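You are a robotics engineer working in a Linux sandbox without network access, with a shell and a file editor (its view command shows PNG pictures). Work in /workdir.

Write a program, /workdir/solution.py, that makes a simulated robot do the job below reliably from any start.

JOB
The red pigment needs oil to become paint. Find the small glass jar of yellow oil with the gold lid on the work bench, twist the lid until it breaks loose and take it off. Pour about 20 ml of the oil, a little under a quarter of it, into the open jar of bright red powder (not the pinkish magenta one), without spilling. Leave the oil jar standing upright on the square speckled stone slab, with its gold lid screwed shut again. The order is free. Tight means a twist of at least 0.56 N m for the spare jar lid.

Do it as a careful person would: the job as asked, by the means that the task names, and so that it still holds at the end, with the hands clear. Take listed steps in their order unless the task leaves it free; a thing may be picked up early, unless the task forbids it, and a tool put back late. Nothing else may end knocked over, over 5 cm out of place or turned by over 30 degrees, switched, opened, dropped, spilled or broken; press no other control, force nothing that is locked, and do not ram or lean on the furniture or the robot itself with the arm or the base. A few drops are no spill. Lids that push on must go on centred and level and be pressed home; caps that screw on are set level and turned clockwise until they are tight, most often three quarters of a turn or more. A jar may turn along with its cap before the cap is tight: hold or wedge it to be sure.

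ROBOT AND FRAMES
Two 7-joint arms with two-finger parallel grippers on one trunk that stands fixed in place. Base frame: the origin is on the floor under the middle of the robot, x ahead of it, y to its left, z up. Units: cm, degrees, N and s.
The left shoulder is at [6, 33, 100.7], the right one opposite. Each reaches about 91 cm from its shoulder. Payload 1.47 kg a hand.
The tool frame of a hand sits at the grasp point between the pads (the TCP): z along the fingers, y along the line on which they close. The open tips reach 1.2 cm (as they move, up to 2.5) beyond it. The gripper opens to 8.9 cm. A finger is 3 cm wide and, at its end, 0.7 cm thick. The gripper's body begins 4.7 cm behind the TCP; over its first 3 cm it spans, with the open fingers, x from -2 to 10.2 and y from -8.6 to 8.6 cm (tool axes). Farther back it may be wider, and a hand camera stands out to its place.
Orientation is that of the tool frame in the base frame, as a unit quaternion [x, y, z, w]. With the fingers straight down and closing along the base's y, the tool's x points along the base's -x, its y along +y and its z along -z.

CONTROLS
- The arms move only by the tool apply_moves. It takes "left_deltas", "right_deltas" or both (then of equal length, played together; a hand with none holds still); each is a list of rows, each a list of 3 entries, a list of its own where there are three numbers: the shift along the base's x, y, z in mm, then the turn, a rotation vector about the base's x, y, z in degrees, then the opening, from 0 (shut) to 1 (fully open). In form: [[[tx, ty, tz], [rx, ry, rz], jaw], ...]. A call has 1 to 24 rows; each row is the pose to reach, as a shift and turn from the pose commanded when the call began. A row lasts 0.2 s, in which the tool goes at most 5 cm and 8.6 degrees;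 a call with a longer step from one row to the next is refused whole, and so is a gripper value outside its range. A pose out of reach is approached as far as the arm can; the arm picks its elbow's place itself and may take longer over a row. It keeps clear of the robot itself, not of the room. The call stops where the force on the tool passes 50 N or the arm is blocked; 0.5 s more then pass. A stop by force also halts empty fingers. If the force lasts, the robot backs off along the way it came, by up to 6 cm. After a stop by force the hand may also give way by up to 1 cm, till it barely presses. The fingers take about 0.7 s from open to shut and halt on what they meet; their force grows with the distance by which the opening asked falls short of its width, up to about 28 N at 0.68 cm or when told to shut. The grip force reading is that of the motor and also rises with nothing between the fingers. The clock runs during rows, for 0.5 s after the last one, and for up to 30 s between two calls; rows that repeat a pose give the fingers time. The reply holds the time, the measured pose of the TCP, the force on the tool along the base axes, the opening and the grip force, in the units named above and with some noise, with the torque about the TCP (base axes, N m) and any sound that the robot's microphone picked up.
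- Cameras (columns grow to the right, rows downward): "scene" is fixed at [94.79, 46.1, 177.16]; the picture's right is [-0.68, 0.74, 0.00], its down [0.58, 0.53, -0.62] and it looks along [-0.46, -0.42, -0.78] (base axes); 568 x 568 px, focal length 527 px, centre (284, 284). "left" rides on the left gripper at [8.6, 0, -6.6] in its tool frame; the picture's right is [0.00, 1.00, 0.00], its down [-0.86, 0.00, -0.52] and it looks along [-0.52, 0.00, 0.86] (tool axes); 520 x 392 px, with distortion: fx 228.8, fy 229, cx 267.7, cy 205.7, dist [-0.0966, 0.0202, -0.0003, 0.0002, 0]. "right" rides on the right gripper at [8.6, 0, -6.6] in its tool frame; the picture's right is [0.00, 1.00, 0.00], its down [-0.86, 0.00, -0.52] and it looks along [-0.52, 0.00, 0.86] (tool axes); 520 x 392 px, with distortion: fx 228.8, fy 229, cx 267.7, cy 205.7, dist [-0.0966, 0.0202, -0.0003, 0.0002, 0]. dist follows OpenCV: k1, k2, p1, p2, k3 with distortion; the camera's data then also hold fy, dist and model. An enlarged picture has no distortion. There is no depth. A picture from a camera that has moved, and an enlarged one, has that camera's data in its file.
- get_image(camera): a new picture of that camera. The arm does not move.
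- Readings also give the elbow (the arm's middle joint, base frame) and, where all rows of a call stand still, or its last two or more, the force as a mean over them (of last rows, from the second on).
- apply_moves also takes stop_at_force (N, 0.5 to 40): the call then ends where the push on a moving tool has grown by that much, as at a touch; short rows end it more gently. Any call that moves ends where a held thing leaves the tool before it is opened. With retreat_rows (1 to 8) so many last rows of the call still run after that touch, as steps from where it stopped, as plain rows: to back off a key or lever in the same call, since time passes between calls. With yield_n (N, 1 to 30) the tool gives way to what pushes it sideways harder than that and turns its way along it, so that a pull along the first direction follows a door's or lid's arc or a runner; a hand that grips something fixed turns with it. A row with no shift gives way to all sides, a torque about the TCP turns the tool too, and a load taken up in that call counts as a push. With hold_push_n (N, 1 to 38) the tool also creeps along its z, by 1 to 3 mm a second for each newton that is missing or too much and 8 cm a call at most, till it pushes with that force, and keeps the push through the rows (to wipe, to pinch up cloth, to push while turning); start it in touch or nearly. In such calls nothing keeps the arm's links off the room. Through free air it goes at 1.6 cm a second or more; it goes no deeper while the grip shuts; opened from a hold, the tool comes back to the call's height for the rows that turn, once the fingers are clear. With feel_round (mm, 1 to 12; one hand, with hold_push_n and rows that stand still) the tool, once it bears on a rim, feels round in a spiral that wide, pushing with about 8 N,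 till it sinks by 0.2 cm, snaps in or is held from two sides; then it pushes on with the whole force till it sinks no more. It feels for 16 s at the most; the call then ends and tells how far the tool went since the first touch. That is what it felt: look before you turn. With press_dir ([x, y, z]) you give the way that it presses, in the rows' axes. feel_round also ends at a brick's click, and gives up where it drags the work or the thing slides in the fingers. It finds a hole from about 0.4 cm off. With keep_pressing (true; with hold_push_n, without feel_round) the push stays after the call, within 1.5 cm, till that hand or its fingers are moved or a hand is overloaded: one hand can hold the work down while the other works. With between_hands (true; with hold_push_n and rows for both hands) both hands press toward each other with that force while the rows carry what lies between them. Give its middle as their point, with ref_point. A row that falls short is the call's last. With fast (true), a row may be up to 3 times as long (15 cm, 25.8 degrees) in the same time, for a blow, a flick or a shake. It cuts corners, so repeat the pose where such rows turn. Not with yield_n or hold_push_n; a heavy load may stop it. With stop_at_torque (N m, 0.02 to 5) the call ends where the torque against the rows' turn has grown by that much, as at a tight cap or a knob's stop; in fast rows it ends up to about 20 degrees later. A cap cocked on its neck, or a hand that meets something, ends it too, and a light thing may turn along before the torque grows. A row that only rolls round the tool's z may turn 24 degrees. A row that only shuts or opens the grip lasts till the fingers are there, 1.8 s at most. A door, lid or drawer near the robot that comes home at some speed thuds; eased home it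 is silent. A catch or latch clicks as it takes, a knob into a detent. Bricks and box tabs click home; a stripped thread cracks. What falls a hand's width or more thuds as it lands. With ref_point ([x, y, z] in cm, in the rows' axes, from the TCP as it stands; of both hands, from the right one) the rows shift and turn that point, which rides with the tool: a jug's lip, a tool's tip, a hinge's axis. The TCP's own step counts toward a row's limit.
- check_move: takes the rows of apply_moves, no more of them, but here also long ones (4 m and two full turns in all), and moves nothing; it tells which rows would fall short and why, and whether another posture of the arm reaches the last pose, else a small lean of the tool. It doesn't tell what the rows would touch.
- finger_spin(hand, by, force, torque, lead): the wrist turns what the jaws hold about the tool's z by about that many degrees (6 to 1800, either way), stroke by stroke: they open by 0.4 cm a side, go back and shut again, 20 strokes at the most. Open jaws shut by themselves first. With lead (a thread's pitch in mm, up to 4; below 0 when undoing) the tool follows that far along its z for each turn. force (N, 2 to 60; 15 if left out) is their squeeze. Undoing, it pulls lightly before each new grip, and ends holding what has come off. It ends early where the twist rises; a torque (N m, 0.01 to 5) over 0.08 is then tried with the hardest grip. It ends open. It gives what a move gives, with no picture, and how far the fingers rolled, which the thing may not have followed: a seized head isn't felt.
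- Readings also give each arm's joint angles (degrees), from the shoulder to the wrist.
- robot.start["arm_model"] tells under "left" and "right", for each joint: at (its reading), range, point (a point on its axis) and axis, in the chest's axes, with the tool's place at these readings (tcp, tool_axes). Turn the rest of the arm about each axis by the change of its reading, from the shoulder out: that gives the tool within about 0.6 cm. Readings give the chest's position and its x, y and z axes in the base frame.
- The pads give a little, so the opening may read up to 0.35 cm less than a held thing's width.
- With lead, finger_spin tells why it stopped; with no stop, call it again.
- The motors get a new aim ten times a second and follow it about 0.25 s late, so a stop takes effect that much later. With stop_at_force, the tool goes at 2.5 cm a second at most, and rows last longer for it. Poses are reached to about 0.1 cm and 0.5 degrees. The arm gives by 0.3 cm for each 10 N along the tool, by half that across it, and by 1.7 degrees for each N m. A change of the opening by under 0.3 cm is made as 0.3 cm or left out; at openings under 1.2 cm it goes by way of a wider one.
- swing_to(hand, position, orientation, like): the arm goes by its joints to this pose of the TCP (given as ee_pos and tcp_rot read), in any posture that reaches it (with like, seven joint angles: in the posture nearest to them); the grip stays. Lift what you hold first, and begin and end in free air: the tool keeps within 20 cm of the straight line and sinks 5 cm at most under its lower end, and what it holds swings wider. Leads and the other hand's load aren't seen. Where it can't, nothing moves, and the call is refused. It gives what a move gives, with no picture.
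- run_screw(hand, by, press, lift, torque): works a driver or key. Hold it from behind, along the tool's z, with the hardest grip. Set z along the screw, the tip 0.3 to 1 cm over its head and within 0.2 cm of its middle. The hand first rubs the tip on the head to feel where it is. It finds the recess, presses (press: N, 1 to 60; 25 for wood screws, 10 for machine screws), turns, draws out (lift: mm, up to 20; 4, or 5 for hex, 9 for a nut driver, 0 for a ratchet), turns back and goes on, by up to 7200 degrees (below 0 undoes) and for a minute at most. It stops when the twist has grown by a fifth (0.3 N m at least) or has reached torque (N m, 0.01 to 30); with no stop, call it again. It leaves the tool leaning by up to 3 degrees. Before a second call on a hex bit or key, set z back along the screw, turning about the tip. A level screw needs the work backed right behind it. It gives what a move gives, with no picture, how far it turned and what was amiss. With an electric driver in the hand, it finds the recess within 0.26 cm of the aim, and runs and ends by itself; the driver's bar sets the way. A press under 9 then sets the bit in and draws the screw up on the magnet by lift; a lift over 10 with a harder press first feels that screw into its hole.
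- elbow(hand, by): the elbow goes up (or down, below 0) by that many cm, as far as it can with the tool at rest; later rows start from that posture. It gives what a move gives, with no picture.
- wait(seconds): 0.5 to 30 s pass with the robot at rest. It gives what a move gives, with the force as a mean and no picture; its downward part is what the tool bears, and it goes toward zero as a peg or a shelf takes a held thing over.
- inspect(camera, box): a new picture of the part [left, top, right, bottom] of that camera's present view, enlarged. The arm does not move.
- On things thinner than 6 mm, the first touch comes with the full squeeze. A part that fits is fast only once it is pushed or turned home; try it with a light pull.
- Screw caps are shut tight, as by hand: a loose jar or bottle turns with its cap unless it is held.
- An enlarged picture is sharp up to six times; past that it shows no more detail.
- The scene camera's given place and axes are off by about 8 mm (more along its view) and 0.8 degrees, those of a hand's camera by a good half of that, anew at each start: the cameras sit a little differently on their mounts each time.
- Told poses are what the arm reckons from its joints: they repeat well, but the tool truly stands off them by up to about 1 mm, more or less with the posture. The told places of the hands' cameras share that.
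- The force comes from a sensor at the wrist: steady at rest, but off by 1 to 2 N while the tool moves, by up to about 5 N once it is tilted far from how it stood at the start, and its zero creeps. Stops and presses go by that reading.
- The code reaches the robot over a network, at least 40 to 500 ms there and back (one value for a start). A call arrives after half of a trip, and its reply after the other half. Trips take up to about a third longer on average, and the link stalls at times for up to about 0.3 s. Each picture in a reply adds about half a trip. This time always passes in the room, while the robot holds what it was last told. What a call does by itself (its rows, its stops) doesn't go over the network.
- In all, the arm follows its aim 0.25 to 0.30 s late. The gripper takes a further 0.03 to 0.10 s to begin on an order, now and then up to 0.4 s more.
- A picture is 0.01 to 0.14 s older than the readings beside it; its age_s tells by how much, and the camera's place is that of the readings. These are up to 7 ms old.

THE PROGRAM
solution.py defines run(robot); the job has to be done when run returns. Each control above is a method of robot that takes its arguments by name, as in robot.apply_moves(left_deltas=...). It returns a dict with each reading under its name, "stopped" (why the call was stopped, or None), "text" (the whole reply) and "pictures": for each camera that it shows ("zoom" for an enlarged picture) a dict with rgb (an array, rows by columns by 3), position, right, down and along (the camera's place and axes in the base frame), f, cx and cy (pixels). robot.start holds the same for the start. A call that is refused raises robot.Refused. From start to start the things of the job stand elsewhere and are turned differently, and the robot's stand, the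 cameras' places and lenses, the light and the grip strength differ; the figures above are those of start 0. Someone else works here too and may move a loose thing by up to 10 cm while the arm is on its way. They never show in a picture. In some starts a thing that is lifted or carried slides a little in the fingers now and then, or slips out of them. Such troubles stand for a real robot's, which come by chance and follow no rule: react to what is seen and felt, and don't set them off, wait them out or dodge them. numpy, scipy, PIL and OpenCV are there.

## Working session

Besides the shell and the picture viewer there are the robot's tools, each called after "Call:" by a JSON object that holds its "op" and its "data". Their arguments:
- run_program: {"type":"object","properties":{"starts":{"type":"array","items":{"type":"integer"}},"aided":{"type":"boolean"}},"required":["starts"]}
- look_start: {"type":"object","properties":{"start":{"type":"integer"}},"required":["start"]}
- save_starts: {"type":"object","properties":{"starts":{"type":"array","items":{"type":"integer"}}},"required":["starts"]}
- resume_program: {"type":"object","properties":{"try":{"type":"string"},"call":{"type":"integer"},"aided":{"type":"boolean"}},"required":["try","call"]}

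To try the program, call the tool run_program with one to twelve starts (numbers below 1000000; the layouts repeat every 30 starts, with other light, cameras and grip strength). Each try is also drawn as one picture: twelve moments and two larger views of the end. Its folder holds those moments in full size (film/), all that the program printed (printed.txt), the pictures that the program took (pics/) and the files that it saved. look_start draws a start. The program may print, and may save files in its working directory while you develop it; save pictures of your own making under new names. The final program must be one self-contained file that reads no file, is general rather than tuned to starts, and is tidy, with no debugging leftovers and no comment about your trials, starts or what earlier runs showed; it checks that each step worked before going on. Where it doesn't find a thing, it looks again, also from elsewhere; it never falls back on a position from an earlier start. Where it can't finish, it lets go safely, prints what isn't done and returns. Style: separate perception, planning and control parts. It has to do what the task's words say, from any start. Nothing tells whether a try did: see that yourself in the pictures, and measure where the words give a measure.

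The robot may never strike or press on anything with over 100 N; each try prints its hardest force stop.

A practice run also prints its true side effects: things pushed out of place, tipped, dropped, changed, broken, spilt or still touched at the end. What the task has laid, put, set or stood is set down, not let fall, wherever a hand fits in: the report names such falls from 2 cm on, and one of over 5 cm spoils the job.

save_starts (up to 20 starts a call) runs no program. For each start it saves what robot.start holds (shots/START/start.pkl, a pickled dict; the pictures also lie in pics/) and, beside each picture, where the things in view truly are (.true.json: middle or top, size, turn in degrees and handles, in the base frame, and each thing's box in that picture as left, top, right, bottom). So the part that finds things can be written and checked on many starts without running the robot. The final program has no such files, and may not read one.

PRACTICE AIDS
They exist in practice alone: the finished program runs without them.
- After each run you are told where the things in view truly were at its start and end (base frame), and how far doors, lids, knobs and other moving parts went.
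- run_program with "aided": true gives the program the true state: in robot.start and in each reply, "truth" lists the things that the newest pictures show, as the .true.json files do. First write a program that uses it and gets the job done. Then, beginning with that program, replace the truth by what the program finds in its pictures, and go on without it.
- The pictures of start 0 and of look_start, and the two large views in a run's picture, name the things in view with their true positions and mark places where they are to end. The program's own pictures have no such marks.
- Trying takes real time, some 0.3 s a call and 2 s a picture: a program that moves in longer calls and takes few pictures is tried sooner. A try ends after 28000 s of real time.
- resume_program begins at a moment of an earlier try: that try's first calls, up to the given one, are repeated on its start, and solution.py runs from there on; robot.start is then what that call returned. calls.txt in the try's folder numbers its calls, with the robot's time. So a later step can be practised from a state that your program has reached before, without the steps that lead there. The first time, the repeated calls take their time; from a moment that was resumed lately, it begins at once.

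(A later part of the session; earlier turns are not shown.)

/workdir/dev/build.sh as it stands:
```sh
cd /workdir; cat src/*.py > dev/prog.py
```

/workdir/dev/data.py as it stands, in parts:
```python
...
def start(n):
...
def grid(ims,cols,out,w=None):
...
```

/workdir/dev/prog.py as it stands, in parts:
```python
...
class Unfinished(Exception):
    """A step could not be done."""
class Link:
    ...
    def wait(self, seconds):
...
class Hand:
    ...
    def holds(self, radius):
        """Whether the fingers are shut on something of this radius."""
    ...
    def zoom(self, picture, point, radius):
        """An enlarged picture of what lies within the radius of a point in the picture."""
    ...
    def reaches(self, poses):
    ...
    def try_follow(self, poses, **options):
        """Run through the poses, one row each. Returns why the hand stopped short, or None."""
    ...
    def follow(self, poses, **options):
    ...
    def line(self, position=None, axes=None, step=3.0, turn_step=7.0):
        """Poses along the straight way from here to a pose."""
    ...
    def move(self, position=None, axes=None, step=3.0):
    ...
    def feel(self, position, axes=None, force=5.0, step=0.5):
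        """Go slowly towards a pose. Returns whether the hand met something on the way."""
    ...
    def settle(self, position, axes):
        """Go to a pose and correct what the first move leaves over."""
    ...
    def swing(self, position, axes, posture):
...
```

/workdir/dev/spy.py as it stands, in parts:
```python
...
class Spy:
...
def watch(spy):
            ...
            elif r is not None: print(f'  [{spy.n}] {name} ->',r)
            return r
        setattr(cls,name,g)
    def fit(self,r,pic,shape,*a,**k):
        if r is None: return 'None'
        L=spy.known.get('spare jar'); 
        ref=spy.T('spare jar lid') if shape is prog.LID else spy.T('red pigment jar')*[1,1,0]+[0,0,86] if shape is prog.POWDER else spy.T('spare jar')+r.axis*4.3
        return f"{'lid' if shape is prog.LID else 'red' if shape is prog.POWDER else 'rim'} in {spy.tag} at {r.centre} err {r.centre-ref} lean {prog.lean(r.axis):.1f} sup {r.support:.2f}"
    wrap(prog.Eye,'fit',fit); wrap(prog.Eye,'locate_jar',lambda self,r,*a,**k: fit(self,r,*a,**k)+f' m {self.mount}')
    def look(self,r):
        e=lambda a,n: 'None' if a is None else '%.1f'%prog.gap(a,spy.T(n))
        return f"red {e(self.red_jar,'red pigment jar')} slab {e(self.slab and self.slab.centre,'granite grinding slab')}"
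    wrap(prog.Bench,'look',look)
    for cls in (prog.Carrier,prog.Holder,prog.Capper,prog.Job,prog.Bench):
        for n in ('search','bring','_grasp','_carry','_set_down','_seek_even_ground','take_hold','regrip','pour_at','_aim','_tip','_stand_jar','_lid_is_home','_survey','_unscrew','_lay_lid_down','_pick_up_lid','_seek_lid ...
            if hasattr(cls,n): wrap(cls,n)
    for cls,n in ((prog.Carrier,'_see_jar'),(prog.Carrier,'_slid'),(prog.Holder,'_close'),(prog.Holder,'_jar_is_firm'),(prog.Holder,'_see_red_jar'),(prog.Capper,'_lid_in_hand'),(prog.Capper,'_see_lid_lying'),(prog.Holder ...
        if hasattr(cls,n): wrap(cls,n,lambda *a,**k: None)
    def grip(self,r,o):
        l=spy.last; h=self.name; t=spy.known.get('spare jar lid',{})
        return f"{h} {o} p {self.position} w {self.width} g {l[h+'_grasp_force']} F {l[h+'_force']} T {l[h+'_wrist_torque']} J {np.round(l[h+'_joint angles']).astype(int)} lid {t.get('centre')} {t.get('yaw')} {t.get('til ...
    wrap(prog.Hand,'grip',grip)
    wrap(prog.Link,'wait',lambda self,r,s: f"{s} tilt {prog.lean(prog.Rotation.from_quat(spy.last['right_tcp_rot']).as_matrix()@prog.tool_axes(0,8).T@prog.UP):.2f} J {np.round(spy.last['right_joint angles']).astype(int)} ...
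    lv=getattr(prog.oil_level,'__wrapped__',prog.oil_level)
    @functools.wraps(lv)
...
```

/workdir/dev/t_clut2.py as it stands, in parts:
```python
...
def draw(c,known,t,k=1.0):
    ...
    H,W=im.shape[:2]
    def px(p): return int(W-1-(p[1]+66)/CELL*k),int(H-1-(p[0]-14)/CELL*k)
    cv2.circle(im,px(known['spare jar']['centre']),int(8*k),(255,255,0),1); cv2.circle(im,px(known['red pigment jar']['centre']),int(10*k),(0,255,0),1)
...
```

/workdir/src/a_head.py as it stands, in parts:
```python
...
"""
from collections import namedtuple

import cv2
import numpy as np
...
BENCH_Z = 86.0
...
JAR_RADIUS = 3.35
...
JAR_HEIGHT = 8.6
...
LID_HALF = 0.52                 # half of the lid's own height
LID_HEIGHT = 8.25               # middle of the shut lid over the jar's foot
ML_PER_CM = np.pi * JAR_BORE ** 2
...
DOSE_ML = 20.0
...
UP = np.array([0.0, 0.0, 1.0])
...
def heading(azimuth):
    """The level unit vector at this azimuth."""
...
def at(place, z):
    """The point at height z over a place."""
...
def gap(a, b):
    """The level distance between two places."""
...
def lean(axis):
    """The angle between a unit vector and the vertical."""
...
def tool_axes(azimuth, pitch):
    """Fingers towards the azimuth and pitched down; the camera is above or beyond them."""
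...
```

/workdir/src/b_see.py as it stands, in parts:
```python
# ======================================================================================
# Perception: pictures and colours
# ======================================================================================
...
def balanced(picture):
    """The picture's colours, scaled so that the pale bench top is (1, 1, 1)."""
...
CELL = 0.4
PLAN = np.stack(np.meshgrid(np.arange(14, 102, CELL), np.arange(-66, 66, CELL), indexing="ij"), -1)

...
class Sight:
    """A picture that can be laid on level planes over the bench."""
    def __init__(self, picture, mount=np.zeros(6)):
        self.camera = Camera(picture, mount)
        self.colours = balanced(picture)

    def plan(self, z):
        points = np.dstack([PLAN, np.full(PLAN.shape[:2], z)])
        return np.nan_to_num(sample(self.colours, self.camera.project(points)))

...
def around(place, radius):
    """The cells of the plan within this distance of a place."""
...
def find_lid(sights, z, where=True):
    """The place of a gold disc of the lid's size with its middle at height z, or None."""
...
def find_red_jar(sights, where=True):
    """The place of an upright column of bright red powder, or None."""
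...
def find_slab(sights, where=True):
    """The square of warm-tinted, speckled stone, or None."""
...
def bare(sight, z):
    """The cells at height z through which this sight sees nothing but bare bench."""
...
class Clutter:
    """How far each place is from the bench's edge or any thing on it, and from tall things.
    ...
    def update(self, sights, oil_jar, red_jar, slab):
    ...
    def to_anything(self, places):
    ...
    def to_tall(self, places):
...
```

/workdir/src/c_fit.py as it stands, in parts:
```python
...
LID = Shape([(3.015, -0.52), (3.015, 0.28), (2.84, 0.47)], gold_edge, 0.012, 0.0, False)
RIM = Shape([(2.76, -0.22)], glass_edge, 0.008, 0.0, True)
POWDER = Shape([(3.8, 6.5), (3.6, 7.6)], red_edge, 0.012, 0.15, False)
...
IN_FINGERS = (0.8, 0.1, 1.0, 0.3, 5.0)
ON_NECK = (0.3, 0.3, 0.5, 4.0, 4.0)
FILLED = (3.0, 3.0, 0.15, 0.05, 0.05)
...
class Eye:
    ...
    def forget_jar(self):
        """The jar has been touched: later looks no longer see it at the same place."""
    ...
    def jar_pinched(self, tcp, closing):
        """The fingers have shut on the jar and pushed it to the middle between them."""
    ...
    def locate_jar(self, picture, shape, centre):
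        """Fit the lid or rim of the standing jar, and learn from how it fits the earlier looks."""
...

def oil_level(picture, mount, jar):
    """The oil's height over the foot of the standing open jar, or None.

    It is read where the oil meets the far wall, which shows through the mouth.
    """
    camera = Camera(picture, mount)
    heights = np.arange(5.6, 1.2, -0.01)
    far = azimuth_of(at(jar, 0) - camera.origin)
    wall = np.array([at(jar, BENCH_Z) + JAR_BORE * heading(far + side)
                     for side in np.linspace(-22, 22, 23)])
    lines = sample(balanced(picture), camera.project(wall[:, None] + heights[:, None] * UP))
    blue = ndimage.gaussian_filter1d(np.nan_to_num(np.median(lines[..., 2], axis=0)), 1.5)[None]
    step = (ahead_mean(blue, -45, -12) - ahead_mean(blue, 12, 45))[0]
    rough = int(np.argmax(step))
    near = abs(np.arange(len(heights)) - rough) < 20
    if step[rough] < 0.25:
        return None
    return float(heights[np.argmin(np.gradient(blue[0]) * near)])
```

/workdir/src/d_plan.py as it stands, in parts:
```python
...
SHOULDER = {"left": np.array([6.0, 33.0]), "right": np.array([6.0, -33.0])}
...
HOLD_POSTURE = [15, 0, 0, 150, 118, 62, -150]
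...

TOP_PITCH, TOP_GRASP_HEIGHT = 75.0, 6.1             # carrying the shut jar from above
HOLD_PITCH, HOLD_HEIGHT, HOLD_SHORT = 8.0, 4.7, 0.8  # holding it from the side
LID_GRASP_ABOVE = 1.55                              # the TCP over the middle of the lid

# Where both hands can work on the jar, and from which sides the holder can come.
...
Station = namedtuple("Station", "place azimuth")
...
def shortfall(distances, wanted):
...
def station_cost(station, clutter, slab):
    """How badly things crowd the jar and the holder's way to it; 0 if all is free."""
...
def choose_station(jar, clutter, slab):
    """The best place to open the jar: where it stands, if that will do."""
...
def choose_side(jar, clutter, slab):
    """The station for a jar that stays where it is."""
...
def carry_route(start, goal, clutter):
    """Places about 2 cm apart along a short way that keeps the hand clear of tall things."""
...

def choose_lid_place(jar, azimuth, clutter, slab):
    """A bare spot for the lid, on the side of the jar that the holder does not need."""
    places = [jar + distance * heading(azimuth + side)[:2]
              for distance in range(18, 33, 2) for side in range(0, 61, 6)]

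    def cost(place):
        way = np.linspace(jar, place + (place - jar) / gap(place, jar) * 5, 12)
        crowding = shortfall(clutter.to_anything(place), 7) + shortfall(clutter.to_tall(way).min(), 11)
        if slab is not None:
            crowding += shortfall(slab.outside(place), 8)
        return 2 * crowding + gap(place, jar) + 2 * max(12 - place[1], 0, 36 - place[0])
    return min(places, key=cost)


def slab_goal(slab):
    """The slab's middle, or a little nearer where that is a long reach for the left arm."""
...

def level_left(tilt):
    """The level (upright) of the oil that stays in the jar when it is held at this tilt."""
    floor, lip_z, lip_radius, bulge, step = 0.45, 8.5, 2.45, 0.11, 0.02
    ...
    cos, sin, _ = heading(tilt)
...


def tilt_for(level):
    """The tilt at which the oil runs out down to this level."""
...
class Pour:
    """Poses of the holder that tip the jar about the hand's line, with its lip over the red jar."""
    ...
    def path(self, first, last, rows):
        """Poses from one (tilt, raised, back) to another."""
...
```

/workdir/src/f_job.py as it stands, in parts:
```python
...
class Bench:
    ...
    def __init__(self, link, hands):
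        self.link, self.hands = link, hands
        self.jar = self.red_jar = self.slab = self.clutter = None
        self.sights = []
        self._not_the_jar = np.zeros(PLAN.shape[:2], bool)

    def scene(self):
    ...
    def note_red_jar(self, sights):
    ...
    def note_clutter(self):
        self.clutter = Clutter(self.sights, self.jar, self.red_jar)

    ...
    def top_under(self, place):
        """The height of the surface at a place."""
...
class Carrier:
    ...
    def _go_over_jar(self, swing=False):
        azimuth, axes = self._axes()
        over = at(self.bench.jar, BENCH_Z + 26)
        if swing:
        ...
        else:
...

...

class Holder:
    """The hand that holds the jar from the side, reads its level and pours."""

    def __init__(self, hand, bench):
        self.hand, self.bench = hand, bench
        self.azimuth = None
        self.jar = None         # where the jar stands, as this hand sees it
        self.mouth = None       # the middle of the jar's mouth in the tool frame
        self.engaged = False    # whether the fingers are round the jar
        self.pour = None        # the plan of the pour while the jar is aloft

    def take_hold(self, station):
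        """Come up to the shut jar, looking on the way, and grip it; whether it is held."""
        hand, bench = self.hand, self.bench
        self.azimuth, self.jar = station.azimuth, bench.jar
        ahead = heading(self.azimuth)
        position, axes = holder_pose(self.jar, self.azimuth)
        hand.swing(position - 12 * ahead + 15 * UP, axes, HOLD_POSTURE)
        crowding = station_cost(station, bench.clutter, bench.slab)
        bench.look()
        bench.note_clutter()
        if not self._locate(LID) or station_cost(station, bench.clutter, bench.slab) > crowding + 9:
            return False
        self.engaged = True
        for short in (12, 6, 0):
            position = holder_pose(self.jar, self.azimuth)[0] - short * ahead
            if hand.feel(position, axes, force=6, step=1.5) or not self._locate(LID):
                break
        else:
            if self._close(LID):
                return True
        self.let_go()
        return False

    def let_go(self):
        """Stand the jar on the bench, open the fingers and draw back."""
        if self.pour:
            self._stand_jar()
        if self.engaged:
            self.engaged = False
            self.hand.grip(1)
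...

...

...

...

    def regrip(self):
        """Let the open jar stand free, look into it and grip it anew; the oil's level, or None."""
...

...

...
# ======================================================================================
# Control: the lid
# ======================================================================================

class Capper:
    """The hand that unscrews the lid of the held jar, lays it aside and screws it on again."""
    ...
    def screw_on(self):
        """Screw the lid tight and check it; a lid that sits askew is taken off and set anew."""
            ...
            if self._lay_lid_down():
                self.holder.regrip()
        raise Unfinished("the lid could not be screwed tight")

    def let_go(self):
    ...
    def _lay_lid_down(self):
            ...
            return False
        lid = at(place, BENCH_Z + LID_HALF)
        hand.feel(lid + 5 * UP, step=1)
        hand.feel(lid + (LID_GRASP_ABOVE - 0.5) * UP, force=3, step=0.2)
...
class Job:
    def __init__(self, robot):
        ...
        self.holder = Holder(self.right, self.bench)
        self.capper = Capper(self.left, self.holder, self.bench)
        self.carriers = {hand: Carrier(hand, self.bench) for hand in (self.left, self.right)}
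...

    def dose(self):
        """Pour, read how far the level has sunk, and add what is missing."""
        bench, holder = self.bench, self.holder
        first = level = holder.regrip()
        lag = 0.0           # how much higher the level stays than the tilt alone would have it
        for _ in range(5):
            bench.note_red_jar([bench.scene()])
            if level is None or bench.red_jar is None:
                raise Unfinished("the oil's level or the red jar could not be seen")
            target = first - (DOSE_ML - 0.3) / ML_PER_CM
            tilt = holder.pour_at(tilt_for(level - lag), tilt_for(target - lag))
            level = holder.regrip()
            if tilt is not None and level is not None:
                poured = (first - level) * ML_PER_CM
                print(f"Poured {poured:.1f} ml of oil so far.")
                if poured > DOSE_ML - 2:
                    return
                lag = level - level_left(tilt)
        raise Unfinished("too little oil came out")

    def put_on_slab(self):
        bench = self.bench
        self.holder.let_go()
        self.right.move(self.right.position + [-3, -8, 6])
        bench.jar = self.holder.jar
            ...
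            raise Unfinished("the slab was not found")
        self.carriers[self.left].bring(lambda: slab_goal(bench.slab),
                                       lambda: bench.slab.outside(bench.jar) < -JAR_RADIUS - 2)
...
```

View /workdir/pics/m2.png

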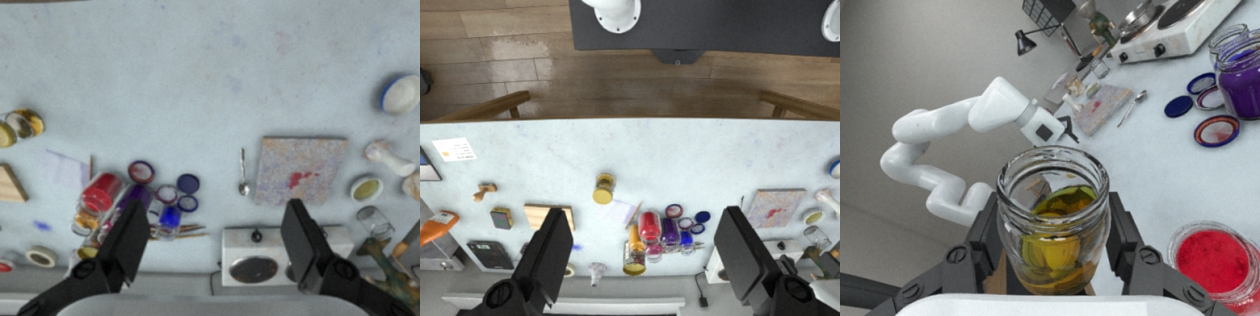

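```bash
cd /workdir && python3 - <<'E'
def sub(p,a,b):
    s=open(p).read(); assert s.count(a)==1,(p,a,s.count(a)); open(p,'w').write(s.replace(a,b))
def between(p,a,b,new):
    s=open(p).read(); i=s.index(a); j=s.index(b,i); open(p,'w').write(s[:i]+new+s[j:])
sub('src/b_see.py','''        self.colours = balanced(picture)

    def plan''','''        self.colours = balanced(picture)
        if "dist" in picture:       # the last rows of a hand's picture show the gripper itself
            self.colours[-len(self.colours) // 11:] = 0

    def plan''')
P='src/d_plan.py'
sub(P,'''HOLD_PITCH, HOLD_HEIGHT, HOLD_SHORT = 8.0, 4.7, 0.8  # holding it from the side
LID_GRASP_ABOVE = 1.55                              # the TCP over the middle of the lid
''','''HOLD_PITCH, HOLD_HEIGHT = 8.0, 4.7                  # holding it from the side
ROOM_FOR_LID = 0.8      # the holder stays this far back while the other hand works the lid
LID_GRASP_ABOVE = 1.55  # the TCP over the middle of the lid
''')
sub(P,"TOP_PITCH, TOP_GRASP_HEIGHT = 75.0, 6.1             # carrying","TOP_PITCH, TOP_GRASP_HEIGHT = 75.0, 6.1     # carrying")
sub(P,"HOLD_PITCH, HOLD_HEIGHT = 8.0, 4.7                  # holding","HOLD_PITCH, HOLD_HEIGHT = 8.0, 4.7          # holding")
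between(P,'def choose_lid_place','def level_left','''def lifting_places(station, red_jar, clutter, slab):
    """Where the held jar can go straight over bare bench; the nearest to the red jar first."""
    allowed = station_cost(station, clutter, slab) + 1

    def free(goal):
        way = np.linspace(station.place, goal, int(gap(station.place, goal) / 3) + 2)
        return all(station_cost(Station(place, station.azimuth), clutter, slab) < allowed
                   for place in way[::-1])

    nearer = PLAN[::5, ::5][around(red_jar, gap(red_jar, station.place))[::5, ::5]]
    return filter(free, sorted(nearer, key=lambda place: gap(place, red_jar)))


def choose_lid_place(jar, azimuth, clutter, slab):
    """A bare, even spot for the lid, on the side of the jar that the holder does not need."""
    places = [jar + distance * heading(azimuth + side)[:2]
              for distance in range(18, 35, 2) for side in range(-18, 67, 6)]

    def cost(place):
        way = np.linspace(jar, place + (place - jar) / gap(place, jar) * 5, 12)
        crowding = shortfall(clutter.to_anything(place), 7)
        crowding += shortfall(clutter.to_tall(way).min(), 11)
        if slab is not None:
            outside = slab.outside(place)
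            crowding += min(shortfall(outside, 9), 6 + 4 * shortfall(-outside, 5.5))
        return 2 * crowding + gap(place, jar) + 2 * max(12 - place[1], 0, 36 - place[0])
    return min(places, key=cost)


def within_reach(name, place, reach, slack):
    """The place, drawn towards the shoulder by up to `slack` where it lies beyond `reach`."""
    outwards = place - SHOULDER[name]
    distance = np.linalg.norm(outwards)
    return place - outwards / distance * np.clip(distance - reach, 0, slack)


def holder_pose(jar, azimuth, back=0.0, raised=0.0):
    """The holder's TCP and axes when it grips the standing jar, or that far back and up."""
    return (at(jar, BENCH_Z + HOLD_HEIGHT + raised) - back * heading(azimuth),
            tool_axes(azimuth, HOLD_PITCH))


''')
F='src/f_job.py'
sub(F,'''        self.jar = self.red_jar = self.slab = self.clutter = None
''','''        self.jar = self.red_jar = self.slab = None
        self.clutter = Clutter()
''')
sub(F,"self.clutter = Clutter(self.sights, self.jar, self.red_jar)","self.clutter.update(self.sights, self.jar, self.red_jar, self.slab)")
sub(F,"over = at(self.bench.jar, BENCH_Z + 26)","over = at(within_reach(self.hand.name, self.bench.jar, 64, 8), BENCH_Z + 26)")
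sub(F,"lambda: slab_goal(bench.slab),","lambda: within_reach(\"left\", bench.slab.centre, 70, 4),")
sub(F,"        lid = at(place, BENCH_Z + LID_HALF)\n","        lid = at(place, bench.top_under(place) + LID_HALF)\n")
between(F,'class Holder:','# ====================================================================================== \n'[:20]+'='*68+'\n# Control: the lid','''class Holder:
    """The hand that holds the jar from the side, reads its level and carries it while open."""

    LOW = 1.2       # the open jar travels this close over the bench, so that it cannot fall far

    def __init__(self, hand, bench):
        self.hand, self.bench = hand, bench
        self.azimuth = None
        self.jar = None         # where the jar stands, as this hand sees it
        self.mouth = None       # the middle of the jar's mouth in the tool frame
        self.engaged = False    # whether the fingers are round the jar

    def take_hold(self, station):
        """Come up to the shut jar, looking on the way, and grip it; whether it is held."""
        hand, bench = self.hand, self.bench
        self.azimuth, self.jar = station.azimuth, bench.jar
        hand.swing(*self.pose(13, 15), HOLD_POSTURE)
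        crowding = station_cost(station, bench.clutter, bench.slab)
        bench.look()
        bench.note_clutter()
        if not self._locate(LID) or station_cost(station, bench.clutter, bench.slab) > crowding + 9:
            return False
        self.engaged = True
        if self._approach(LID, (13, 7, ROOM_FOR_LID)) and self._close(LID, ROOM_FOR_LID):
            return True
        self.let_go()
        return False

    def let_go(self):
        """Stand the jar on the bench, open the fingers and draw back."""
        if self.engaged:
            self.engaged = False
            self.stand_jar()
            self.hand.grip(1)
            self.hand.move(self.hand.position - 10 * heading(self.azimuth) + UP)
            self.hand.move(at(self.hand.position, BENCH_Z + 24))

    def pose(self, back=0.0, raised=0.0):
        return holder_pose(self.jar, self.azimuth, back, raised)

    def _locate(self, shape, picture=None):
        height = LID_HEIGHT if shape is LID else JAR_HEIGHT
        fit = self.hand.eye.locate_jar(picture or self.hand.look(), shape,
                                       at(self.jar, BENCH_Z + height))
        if fit is None or gap(fit.centre, self.jar) > 2:
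            return False
        self.jar = fit.centre[:2]
        return True

    def _approach(self, shape, distances):
        """Close in stage by stage; whether the way was free and the jar is where it was."""
        return all(not self.hand.feel(*self.pose(back), force=6, step=1.5) and self._locate(shape)
                   for back in distances)

    def _close(self, shape, back):
        hand = self.hand
        hand.settle(*self.pose(back))
        hand.grip(0)
        if not hand.holds(JAR_RADIUS):
            return False
        hand.eye.jar_pinched(hand.position, hand.axes[:, 1])
        if not self._locate(shape, None if shape is LID else self._rim_picture()):
            return False
        self.mouth = hand.axes.T @ (at(self.jar, BENCH_Z + JAR_HEIGHT) - hand.position)
        return True

    def _rim_picture(self):
        return self.hand.zoom(self.hand.look(), at(self.jar, BENCH_Z + JAR_HEIGHT - 0.7), 3.3)

    def release(self):
        """Let the open jar stand free between the fingers, and go after it if it has slipped."""
        hand, held = self.hand, self.hand.holds(JAR_RADIUS)
        self.stand_jar()
        hand.grip(1)
        hand.eye.forget_jar()
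        if not (held and self._locate(RIM)):
            self._seek_open_jar()

    def _seek_open_jar(self):
        """Draw back, look for the jar's rim round about its last place, and come up to it."""
        hand = self.hand
        for back, raised in ((6, 3), (9, 6), (12, 4)):
            position, axes = self.pose(back, raised)
            hand.move(at(position, hand.position[2]), axes, step=1.5)
            hand.feel(position, step=1)
            fit = find_rim(hand.eye, hand.look(), self.jar)
            if fit:
                self.jar = fit.centre[:2]
                if self._approach(RIM, (6, ROOM_FOR_LID)):
                    return
        raise Unfinished("the open jar was not found again")

    def read_level(self):
        """Look into the released jar from several heights; the oil's level, or None."""
        hand, levels = self.hand, []
        for raised in (3, 5, 4, 6.5):
            hand.move(*self.pose(ROOM_FOR_LID, raised))
            picture = self._rim_picture()
            if self._locate(RIM, picture):
                level = oil_level(picture, hand.eye.mount, self.jar)
                levels += [] if level is None else [level]
            if len(levels) > 1 and np.ptp(levels[-2:]) < 0.08:
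                break
        return float(np.median(levels)) if levels else None

    def grip_again(self, back=0.0):
        """Grip the released jar."""
        for _ in range(3):
            if not self.hand.feel(*self.pose(back), step=1) and self._close(RIM, back):
                return
            self.release()
        raise Unfinished("the open jar could not be gripped again")

    def lid_on_neck(self):
        """The fit of a lid that lies or is screwed on the held jar, or None."""
        fit = self.hand.eye.fit(self.hand.look(), LID, at(self.jar, BENCH_Z + LID_HEIGHT),
                                spread=ON_NECK)
        return fit if fit.support > 0.5 else None

    def mouth_in_hand(self):
        """Where the open jar's mouth is in the tool frame now; None if the jar has slid."""
        hand = self.hand
        if not hand.holds(JAR_RADIUS):
            return None
        frame = hand.axes @ tool_axes(0, HOLD_PITCH).T
        expected = hand.position + hand.axes @ self.mouth
        fit = hand.eye.fit(hand.look(), RIM, expected, frame, IN_FINGERS, reach=1.2)
        if fit.support < 0.4 or np.linalg.norm(fit.centre - expected) > 0.7:
            return None
        return hand.axes.T @ (fit.centre - hand.position)

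    def carry_to(self, goal):
        """Take the open jar low over the bench in short legs; where it slides, grip it anew."""
        hand = self.hand
        for _ in range(16):
            if self.mouth_in_hand() is None:
                self.release()
                self.grip_again()
            elif gap(self.jar, goal) < 0.5:
                return
            else:
                place = self.jar + (goal - self.jar) * min(8 / gap(self.jar, goal), 1)
                position, axes = holder_pose(place, self.azimuth, raised=self.LOW)
                if position[2] - hand.position[2] > 0.5:
                    hand.try_follow(hand.line(at(hand.position, position[2]), step=0.5))
                if hand.holds(JAR_RADIUS):
                    hand.feel(position, axes, force=6)
                self.jar = (hand.position + hand.axes @ self.mouth)[:2]
        raise Unfinished("the open jar could not be carried over the bench")

    def stand_jar(self):
        """Lower the upright jar till it stands, if it is still between the fingers."""
        hand = self.hand
        if hand.holds(JAR_RADIUS) and hand.position[2] > self.pose(raised=0.3)[0][2]:
            hand.feel(at(hand.position, self.pose(raised=-0.3)[0][2]), force=3, step=0.25)


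# ======================================================================================
# Control: pouring
# ======================================================================================

class Pourer:
    """Takes the held open jar to the red jar, tips it and brings it back."""

    def __init__(self, holder, bench):
        self.holder, self.hand, self.bench = holder, holder.hand, bench
        self.pour = None

    def pour_at(self, onset, tilt):
        """Pour at a tilt; the tilt that was reached, or None if nothing was poured."""
        holder = self.holder
        station, reached = Station(holder.jar, holder.azimuth), None
        for _ in range(3):
            holder.carry_to(self._lifting_place(station))
            self.pour = Pour(self.bench.red_jar, holder.azimuth, holder.mouth)
            try:
                if self._lift() and self._aim():
                    reached = self._tip(onset, tilt)
                    break
            finally:
                self._come_down()
        holder.carry_to(station.place)
        return reached

    def _lifting_place(self, station):
        bench = self.bench
        places = lifting_places(station, bench.red_jar, bench.clutter, bench.slab)
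        for place in islice(places, 20):
            if self.hand.reaches([holder_pose(place, station.azimuth, back, raised)
                                  for back, raised in ((0, 18), (0, 0), (8, 2), (0, 0))]):
                return place
        return station.place

    def _lift(self):
        """Raise the jar slowly above the things on the bench; whether it is still firm."""
        hand = self.hand
        hand.try_follow(hand.line(at(hand.position, BENCH_Z + 22), step=0.8))
        return self._firm()

    def _firm(self):
        mouth = self.holder.mouth_in_hand()
        if mouth is not None:
            self.pour.mouth = mouth
        return mouth is not None

    def _aim(self):
        """Bring the half-tipped jar over the red jar's mouth; whether it is ready to pour."""
        hand, bench, pour = self.hand, self.bench, self.pour
        self._choose_azimuth()
        hand.move(*pour.pose(*pour.UPRIGHT), step=2.5)
        hand.follow(pour.path(pour.UPRIGHT, pour.LOOK, 8))
        for sidestep in (0, 0, 0, 8, -8, 0, 0):
            hand.move(pour.pose(*pour.LOOK)[0] + sidestep * heading(pour.azimuth + 90))
            red_jar = self._see_red_jar()
            if red_jar is None:
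                bench.note_red_jar([bench.scene()])
                pour.red_jar = bench.red_jar
                continue
            moved, pour.red_jar, bench.red_jar = gap(red_jar, pour.red_jar), red_jar, red_jar
            if moved > 2.5 or sidestep:
                continue
            hand.move(*pour.pose(*pour.READY))
            still = find_red_jar([Sight(hand.look(), hand.eye.mount)], around(red_jar, 14))
            if still is not None and gap(still, red_jar) < 3.2:
                return self._firm()
        return False

    def _choose_azimuth(self):
        pour = self.pour
        for twist in (0, -15, 15, -30, 30, -45):
            pour.azimuth = self.holder.azimuth + twist
            if self.hand.reaches([pour.pose(*pour.UPRIGHT), pour.pose(*pour.LOOK), pour.pose(60),
                                  pour.pose(80)]):
                return
        raise Unfinished("the red jar is out of reach")

    def _see_red_jar(self):
        picture, eye = self.hand.look(), self.hand.eye
        rough = find_red_jar([Sight(picture, eye.mount)], around(self.pour.red_jar, 14))
        if rough is None:
            return None
        fit = eye.fit(picture, POWDER, at(rough, BENCH_Z), spread=FILLED, reach=2.5)
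        return fit.centre[:2] if fit.support > 0.55 else None

    def _tilt(self):
        return lean(self.hand.axes @ tool_axes(0, HOLD_PITCH).T @ UP)

    def _tip(self, onset, tilt):
        """Tip slowly past the tilt where the oil starts to run, let it drain, and tip back."""
        hand, pour = self.hand, self.pour
        brink = min(onset, tilt) - 4
        hand.follow(pour.path(pour.READY, (brink, 0, 0), 8))
        hand.follow(pour.path((brink, 0, 0), (tilt - 1.2, 0, 0), int(tilt - brink) + 1))
        for _ in range(8):
            if tilt - self._tilt() < 0.15:
                break
            hand.follow([pour.pose(min(tilt, self._tilt() + 0.5))])
        hand.link.wait(6)
        reached = self._tilt()
        hand.follow(pour.path((tilt, 0, 0), (45, 1, 0), 6))
        hand.link.wait(1.5)
        return reached

    def _come_down(self):
        """Right the jar and lower it over the place from which it was lifted."""
        hand, holder, pour = self.hand, self.holder, self.pour
        position, axes = holder.pose(raised=holder.LOW)
        if self._tilt() > 10:
            hand.move(at(hand.position, max(hand.position[2], pour.pose(*pour.UPRIGHT)[0][2])))
            hand.move(axes=tool_axes(pour.azimuth, HOLD_PITCH))
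        if gap(hand.position, position) > 1:
            hand.move(at(position, hand.position[2]), axes, step=2.5)
        if hand.holds(JAR_RADIUS) and hand.position[2] > position[2] + 5:
            hand.try_follow(hand.line(position + 4 * UP, axes, step=1.5))
        if hand.holds(JAR_RADIUS):
            hand.feel(position, axes, force=3, step=0.4)


''')
sub(F,'''                self.holder.regrip()
        raise Unfinished("the lid could not be screwed tight")''','''                self.holder.release()
                self.holder.grip_again(ROOM_FOR_LID)
        raise Unfinished("the lid could not be screwed tight")''')
sub(F,'''        else:
            self.holder.regrip()
        self.capper.screw_on()''','''        else:
            self.holder.release()
        self.holder.grip_again(ROOM_FOR_LID)
        self.capper.screw_on()''')
sub(F,'''        self.capper = Capper(''','''        self.pourer = Pourer(self.holder, self.bench)
        self.capper = Capper(''')
between(F,'    def dose(self):','    def put_on_slab','''    def dose(self):
        """Pour, read how far the level has sunk, and add what is missing."""
        bench, holder = self.bench, self.holder
        holder.release()
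        first = level = holder.read_level()
        lag = 0.0           # how much higher the level stays than the tilt alone would have it
        for _ in range(4):
            bench.note_red_jar([bench.scene()])
            if level is None or bench.red_jar is None:
                raise Unfinished("the oil's level or the red jar could not be seen")
            holder.grip_again()
            target = first - DOSE_ML / ML_PER_CM
            tilt = self.pourer.pour_at(tilt_for(level - lag), tilt_for(target - lag))
            holder.release()
            level = holder.read_level()
            if tilt is not None and level is not None:
                poured = (first - level) * ML_PER_CM
                print(f"Poured {poured:.1f} ml of oil so far.")
                if poured > DOSE_ML - 2:
                    return
                lag = level - level_left(tilt)
        raise Unfinished("too little oil came out")

''')
sub('src/a_head.py',"from collections import namedtuple\n","from collections import namedtuple\nfrom itertools import islice, product\n")
sub('src/c_fit.py','def oil_level(','''def find_rim(eye, picture, place):
    """The fit of the open jar's rim, tried from many points round about a place, or None."""
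    fits = [eye.fit(picture, RIM, at(place + shift, BENCH_Z + JAR_HEIGHT), reach=1.2)
            for shift in product(np.linspace(-4.5, 4.5, 7), repeat=2)]
    best = max(fits, key=lambda fit: fit.support)
    return best if best.support > 0.6 else None


def oil_level(''')
sub('dev/spy.py',"for cls in (prog.Carrier,prog.Holder,prog.Capper,prog.Job,prog.Bench):","for cls in (prog.Carrier,prog.Holder,prog.Pourer,prog.Capper,prog.Job,prog.Bench):")
sub('dev/spy.py',"'take_hold','regrip','pour_at','_aim','_tip','_stand_jar',","'take_hold','release','_seek_open_jar','read_level','grip_again','carry_to','_lifting_place','_lift','_come_down','pour_at','_aim','_tip',")
sub('dev/spy.py',"(prog.Holder,'_jar_is_firm'),(prog.Holder,'_see_red_jar')","(prog.Holder,'mouth_in_hand'),(prog.Pourer,'_see_red_jar')")
sub('dev/spy.py',"        if r is None: return 'None'\n","        if r is None: return 'None'\n        if spy.tag=='_seek_open_jar' and r.support<.55: return\n")
sub('dev/spy.py',"fit(self,r,*a,**k)+f' m {self.mount}'","str(fit(self,r,*a,**k))+f' m {self.mount}'")
E
grep -n "HOLD_SHORT\|slab_goal\|regrip\|holder_pose" src/*.py; sh dev/build.sh; cat > dev/t_plan.py <<'E'
import sys,time; sys.path.insert(0,'/workdir/dev')
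from t_clut2 import *
ims=[]
for n in range(30):
    st,T=start(n); sights=[Sight(st['pictures'][c]) for c in ('scene','left','right')]
    sl=find_slab(sights); red=find_red_jar(sights); jar=find_lid(sights,94.25)
    c=Clutter(); c.update(sights,jar,red,sl)
    s=choose_station(jar,c,sl); s=choose_side(s.place,c,sl); t=time.time(); lp=next(lifting_places(s,red,c,sl),s.place); dt=time.time()-t
    lid=choose_lid_place(s.place,s.azimuth,c,sl)
    im,px=draw(c,T,str(n))
    cv2.line(im,px(s.place),px(s.place-30*heading(s.azimuth)[:2]),(0,0,0),1); cv2.line(im,px(s.place),px(lp),(0,140,0),2); cv2.line(im,px(lp),px(lp-30*heading(s.azimuth)[:2]),(0,140,0),1); cv2.circle(im,px(lid),8,(160,90,0),2)
    if s.place is not jar: cv2.polylines(im,[np.array([px(p) for p in [jar,*carry_route(jar,s.place,c)]])],False,(255,0,255),1)
    ims.append(im); print(n,s.place.round(),s.azimuth,'cost %.1f'%station_cost(s,c,sl),'lift',lp.round(),'low %.0f'%gap(lp,s.place),'high %.0f'%gap(lp,red),'lid',lid.round(),'%.1f'%sl.outside(lid),'%.2fs'%dt)
grid(ims,5,'/workdir/pics/m1.png')
E
python3 dev/t_plan.py
```

```text
src/d_plan.py:125:def holder_pose(jar, azimuth, back=0.0, raised=0.0):
src/f_job.py:298:        return holder_pose(self.jar, self.azimuth, back, raised)
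src/f_job.py:402:                position, axes = holder_pose(place, self.azimuth, raised=self.LOW)
src/f_job.py:448:            if self.hand.reaches([holder_pose(place, station.azimuth, back, raised)
0 [46.  0.] 65 cost 0.0 lift [ 42. -22.] low 22 high 16 lid [48. 18.] 14.4 0.02s
1 [46.  0.] 50 cost 0.6 lift [ 36. -12.] low 16 high 17 lid [40. 17.] 10.0 0.02s
2 [46.  0.] 65 cost 0.0 lift [58. -4.] low 13 high 22 lid [48. 18.] 14.2 0.03s
3 [46.  0.] 65 cost 0.0 lift [ 64. -40.] low 44 high 21 lid [48. 18.] 14.3 0.02s
4 [46.  0.] 65 cost 0.0 lift [ 44. -24.] low 24 high 20 lid [43. 18.] 9.9 0.02s
5 [46.  0.] 65 cost 0.0 lift [ 58. -24.] low 27 high 16 lid [49. 24.] -5.5 0.01s
6 [46.  0.] 65 cost 0.0 lift [ 52. -18.] low 19 high 17 lid [36. 15.] 6.2 0.02s
7 [46.  0.] 65 cost 0.0 lift [ 50. -28.] low 28 high 19 lid [44. 18.] 11.3 0.02s
8 [46.  0.] 65 cost 0.0 lift [ 42. -28.] low 28 high 17 lid [44. 18.] 12.3 0.02s
9 [44.  4.] 50 cost 0.0 lift [36. -6.] low 13 high 18 lid [45. 22.] 13.4 0.02s
10 [45.  5.] 65 cost 0.0 lift [ 38. -32.] low 38 high 16 lid [47. 23.] 12.2 0.02s
11 [46.  0.] 60 cost 0.0 lift [ 36. -20.] low 22 high 17 lid [44. 18.] 11.9 0.02s
12 [46.  0.] 65 cost 0.0 lift [ 42. -14.] low 15 high 23 lid [48. 18.] 19.0 0.03s
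13 [46.  0.] 65 cost 0.0 lift [ 58. -20.] low 23 high 16 lid [48. 18.] 11.2 0.02s
14 [46.  0.] 65 cost 0.0 lift [ 58. -26.] low 29 high 17 lid [44. 18.] 12.0 0.02s
15 [46.  0.] 65 cost 0.0 lift [ 58. -26.] low 29 high 17 lid [48. 18.] 12.3 0.02s
16 [46.  0.] 65 cost 0.0 lift [ 52. -18.] low 19 high 16 lid [44. 18.] 11.8 0.01s
17 [46.  0.] 65 cost 0.0 lift [ 56. -24.] low 26 high 16 lid [48. 18.] 11.7 0.02s
18 [44. -2.] 65 cost 0.0 lift [ 52. -34.] low 33 high 17 lid [46. 16.] 9.6 0.02s
19 [46.  0.] 65 cost 0.0 lift [ 58. -30.] low 32 high 16 lid [43. 18.] 9.1 0.02s
20 [46.  0.] 65 cost 0.0 lift [ 52. -30.] low 31 high 16 lid [41. 17.] 9.6 0.02s
21 [46.  0.] 65 cost 0.0 lift [ 56. -16.] low 19 high 18 lid [48. 18.] 12.5 0.02s
22 [46.  0.] 65 cost 0.0 lift [ 42. -20.] low 20 high 16 lid [42. 20.] 8.5 0.02s
23 [46.  0.] 50 cost 0.1 lift [ 36. -12.] low 16 high 18 lid [47. 18.] 12.7 0.02s
24 [46.  0.] 65 cost 0.0 lift [ 52. -36.] low 36 high 19 lid [48. 18.] 13.2 0.02s
25 [53.  1.] 65 cost 0.0 lift [ 58. -36.] low 38 high 17 lid [55. 19.] 9.6 0.02s
26 [48.  0.] 65 cost 0.0 lift [ 58. -30.] low 32 high 17 lid [41. 17.] 8.0 0.02s
27 [46.  0.] 65 cost 0.0 lift [ 36. -30.] low 32 high 17 lid [39. 17.] 10.0 0.02s
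28 [42.  6.] 60 cost 0.0 lift [42.  6.] low 0 high 18 lid [48. 23.] 12.4 0.02s
29 [46.  0.] 65 cost 0.0 lift [ 42. -14.] low 15 high 19 lid [48. 18.] 16.8 0.02s
```

View /workdir/pics/m1.png

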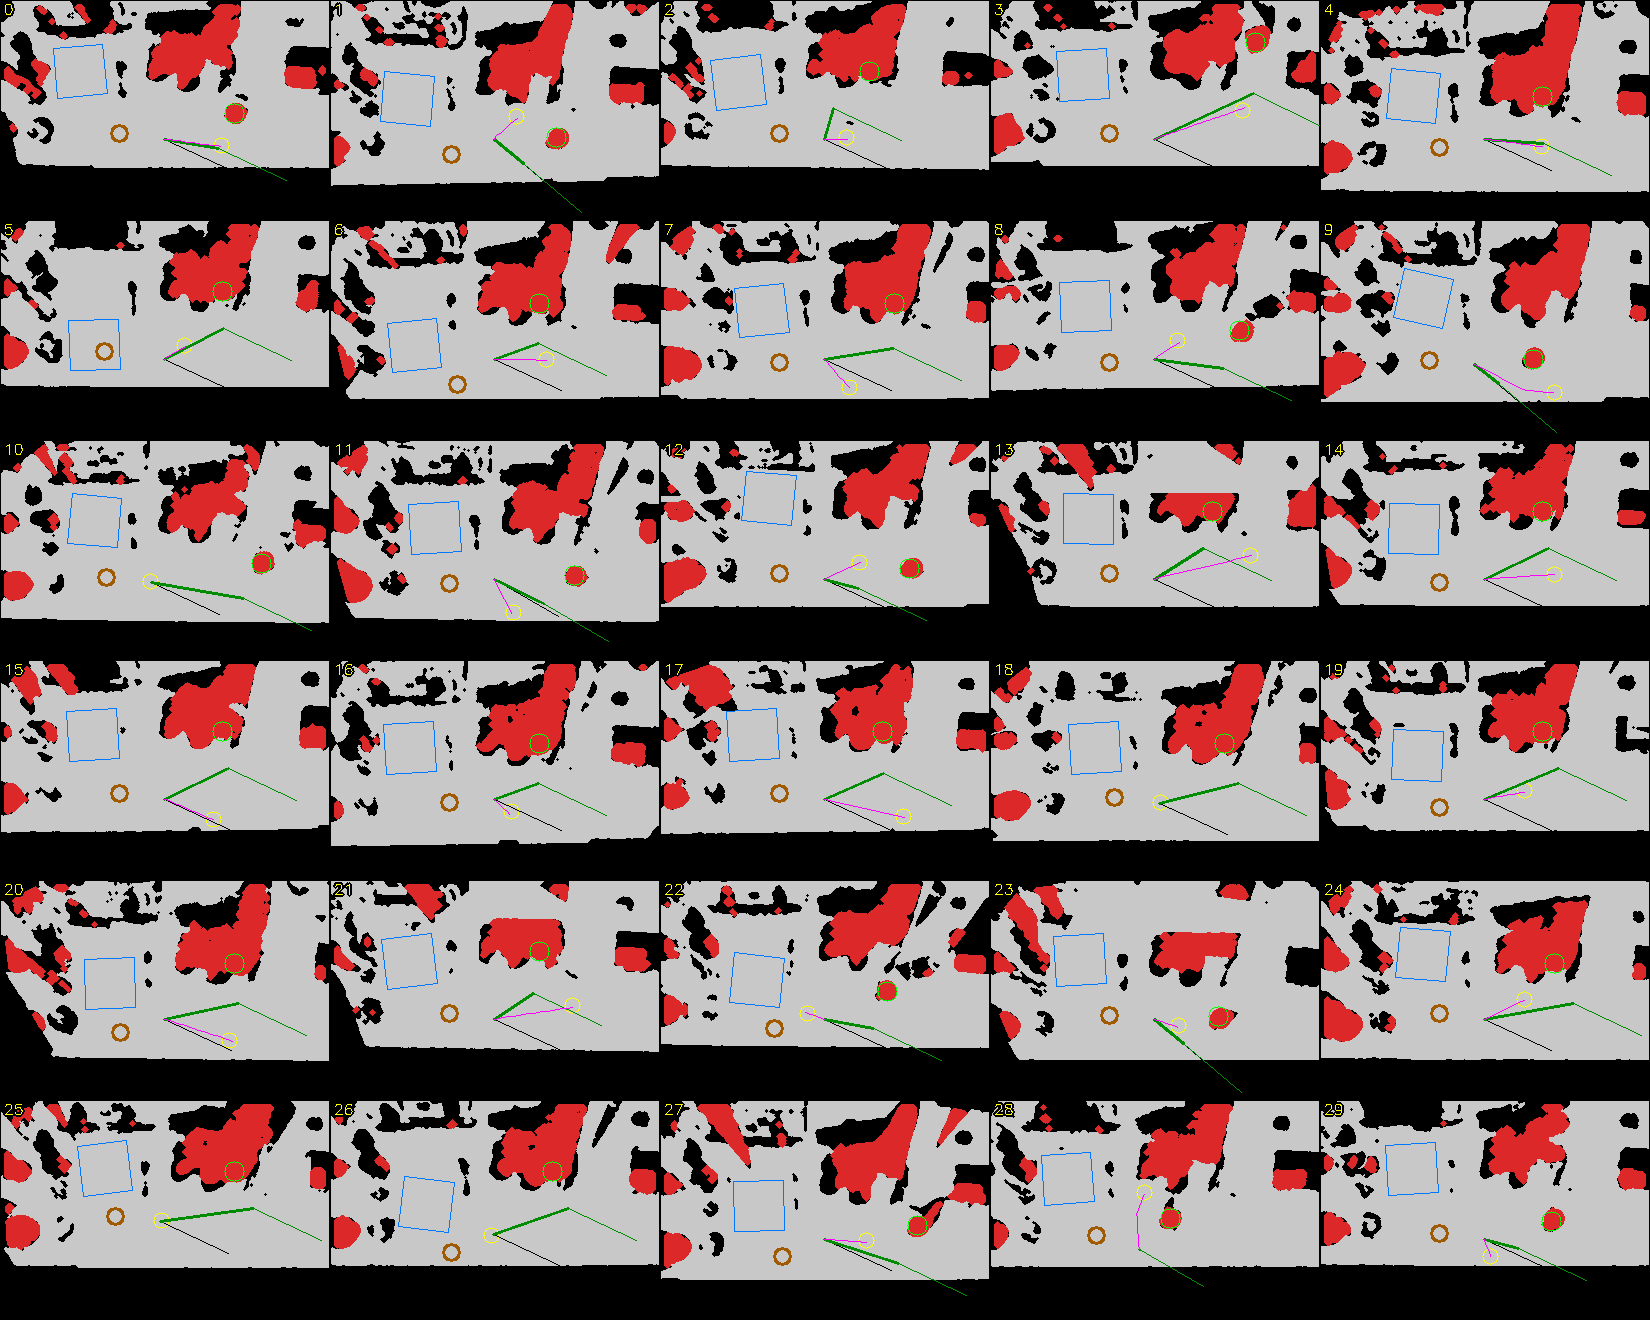

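```bash
cd /workdir && sed -i 's/np.arange(-66, 66, CELL), indexing="ij"), -1)/np.arange(-82, 66, CELL), indexing="ij"), -1)/' src/b_see.py && sed -i 's/(p\[1\]+66)/(p[1]+82)/' dev/t_clut2.py && sh dev/build.sh && python3 - <<'E'
import sys; sys.path.insert(0,'dev')
from data import *; from prog import *
st,T=start(13); ims=[]
S=[Sight(st['pictures'][c]) for c in ('scene','left','right')]
for s in S: ims.append((np.clip(s.plan(86),0,1.2)*200).astype(np.uint8)[::-1,::-1])
for s in S: ims.append((bare(s,86)*255).astype(np.uint8)[::-1,::-1])
grid(ims,3,'pics/m2.png')
E
```

```text
(no output)
```

View /workdir/pics/m2.png

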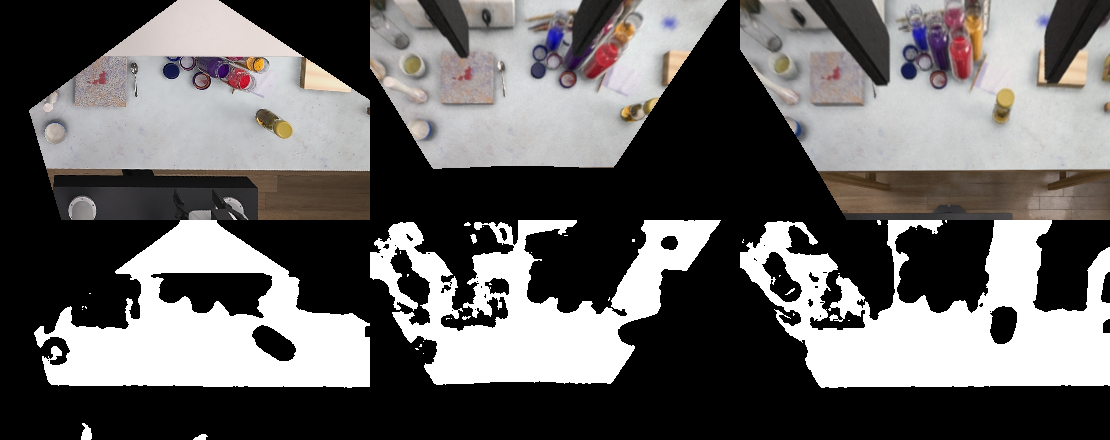

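```bash
cd /workdir && python3 dev/t_plan.py | cut -c1-90 | head -30; printf "import sys; sys.path.insert(0,'/workdir/dev')\nimport spy\ndef run(robot): spy.main(robot)\n" > solution.py
```

```text
0 [46.  0.] 65 cost 0.0 lift [ 42. -22.] low 22 high 16 lid [48. 18.] 14.4 0.02s
1 [46.  0.] 50 cost 0.6 lift [ 36. -12.] low 16 high 17 lid [40. 17.] 10.0 0.02s
2 [46.  0.] 65 cost 0.0 lift [58. -4.] low 13 high 22 lid [48. 18.] 14.2 0.03s
3 [46.  0.] 65 cost 0.0 lift [ 62. -38.] low 41 high 23 lid [48. 18.] 14.3 0.03s
4 [46.  0.] 65 cost 0.0 lift [ 44. -24.] low 24 high 20 lid [43. 18.] 9.9 0.02s
5 [46.  0.] 65 cost 0.0 lift [ 58. -24.] low 27 high 16 lid [49. 24.] -5.5 0.01s
6 [46.  0.] 65 cost 0.0 lift [ 52. -18.] low 19 high 17 lid [36. 15.] 6.2 0.02s
7 [46.  0.] 65 cost 0.0 lift [ 50. -28.] low 28 high 19 lid [44. 18.] 11.3 0.02s
8 [46.  0.] 65 cost 0.0 lift [ 42. -28.] low 28 high 17 lid [44. 18.] 12.3 0.02s
9 [44.  4.] 50 cost 0.0 lift [36. -6.] low 13 high 18 lid [45. 22.] 13.4 0.02s
10 [45.  5.] 65 cost 0.0 lift [ 38. -32.] low 38 high 16 lid [47. 23.] 12.2 0.02s
11 [46.  0.] 60 cost 0.0 lift [ 36. -20.] low 22 high 17 lid [44. 18.] 11.9 0.02s
12 [46.  0.] 65 cost 0.0 lift [ 42. -14.] low 15 high 23 lid [48. 18.] 19.0 0.03s
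13 [46.  0.] 65 cost 0.0 lift [ 58. -20.] low 23 high 16 lid [48. 18.] 11.2 0.01s
14 [46.  0.] 65 cost 0.0 lift [ 58. -26.] low 29 high 17 lid [44. 18.] 12.0 0.02s
15 [46.  0.] 65 cost 0.0 lift [ 58. -26.] low 29 high 17 lid [48. 18.] 12.3 0.02s
16 [46.  0.] 65 cost 0.0 lift [ 52. -18.] low 19 high 16 lid [44. 18.] 11.8 0.01s
17 [46.  0.] 65 cost 0.0 lift [ 56. -24.] low 26 high 16 lid [48. 18.] 11.7 0.02s
18 [44. -2.] 65 cost 0.0 lift [ 52. -34.] low 33 high 17 lid [46. 16.] 9.6 0.02s
19 [46.  0.] 65 cost 0.0 lift [ 58. -30.] low 32 high 16 lid [43. 18.] 9.1 0.02s
20 [46.  0.] 65 cost 0.0 lift [ 52. -30.] low 31 high 16 lid [41. 17.] 9.6 0.01s
21 [46.  0.] 65 cost 0.0 lift [ 56. -16.] low 19 high 18 lid [48. 18.] 12.5 0.02s
22 [46.  0.] 65 cost 0.0 lift [ 42. -20.] low 20 high 16 lid [42. 20.] 8.5 0.01s
23 [46.  0.] 50 cost 0.1 lift [ 36. -12.] low 16 high 18 lid [47. 18.] 12.7 0.02s
24 [46.  0.] 65 cost 0.0 lift [ 52. -36.] low 36 high 19 lid [48. 18.] 13.2 0.02s
25 [53.  1.] 65 cost 0.0 lift [ 58. -36.] low 38 high 17 lid [55. 19.] 9.6 0.02s
26 [48.  0.] 65 cost 0.0 lift [ 58. -30.] low 32 high 17 lid [41. 17.] 8.0 0.02s
27 [46.  0.] 65 cost 0.0 lift [ 36. -30.] low 32 high 17 lid [39. 17.] 10.0 0.02s
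28 [42.  6.] 60 cost 0.0 lift [42.  6.] low 0 high 18 lid [48. 23.] 12.4 0.02s
29 [46.  0.] 65 cost 0.0 lift [ 42. -14.] low 15 high 19 lid [48. 18.] 16.8 0.02s
```

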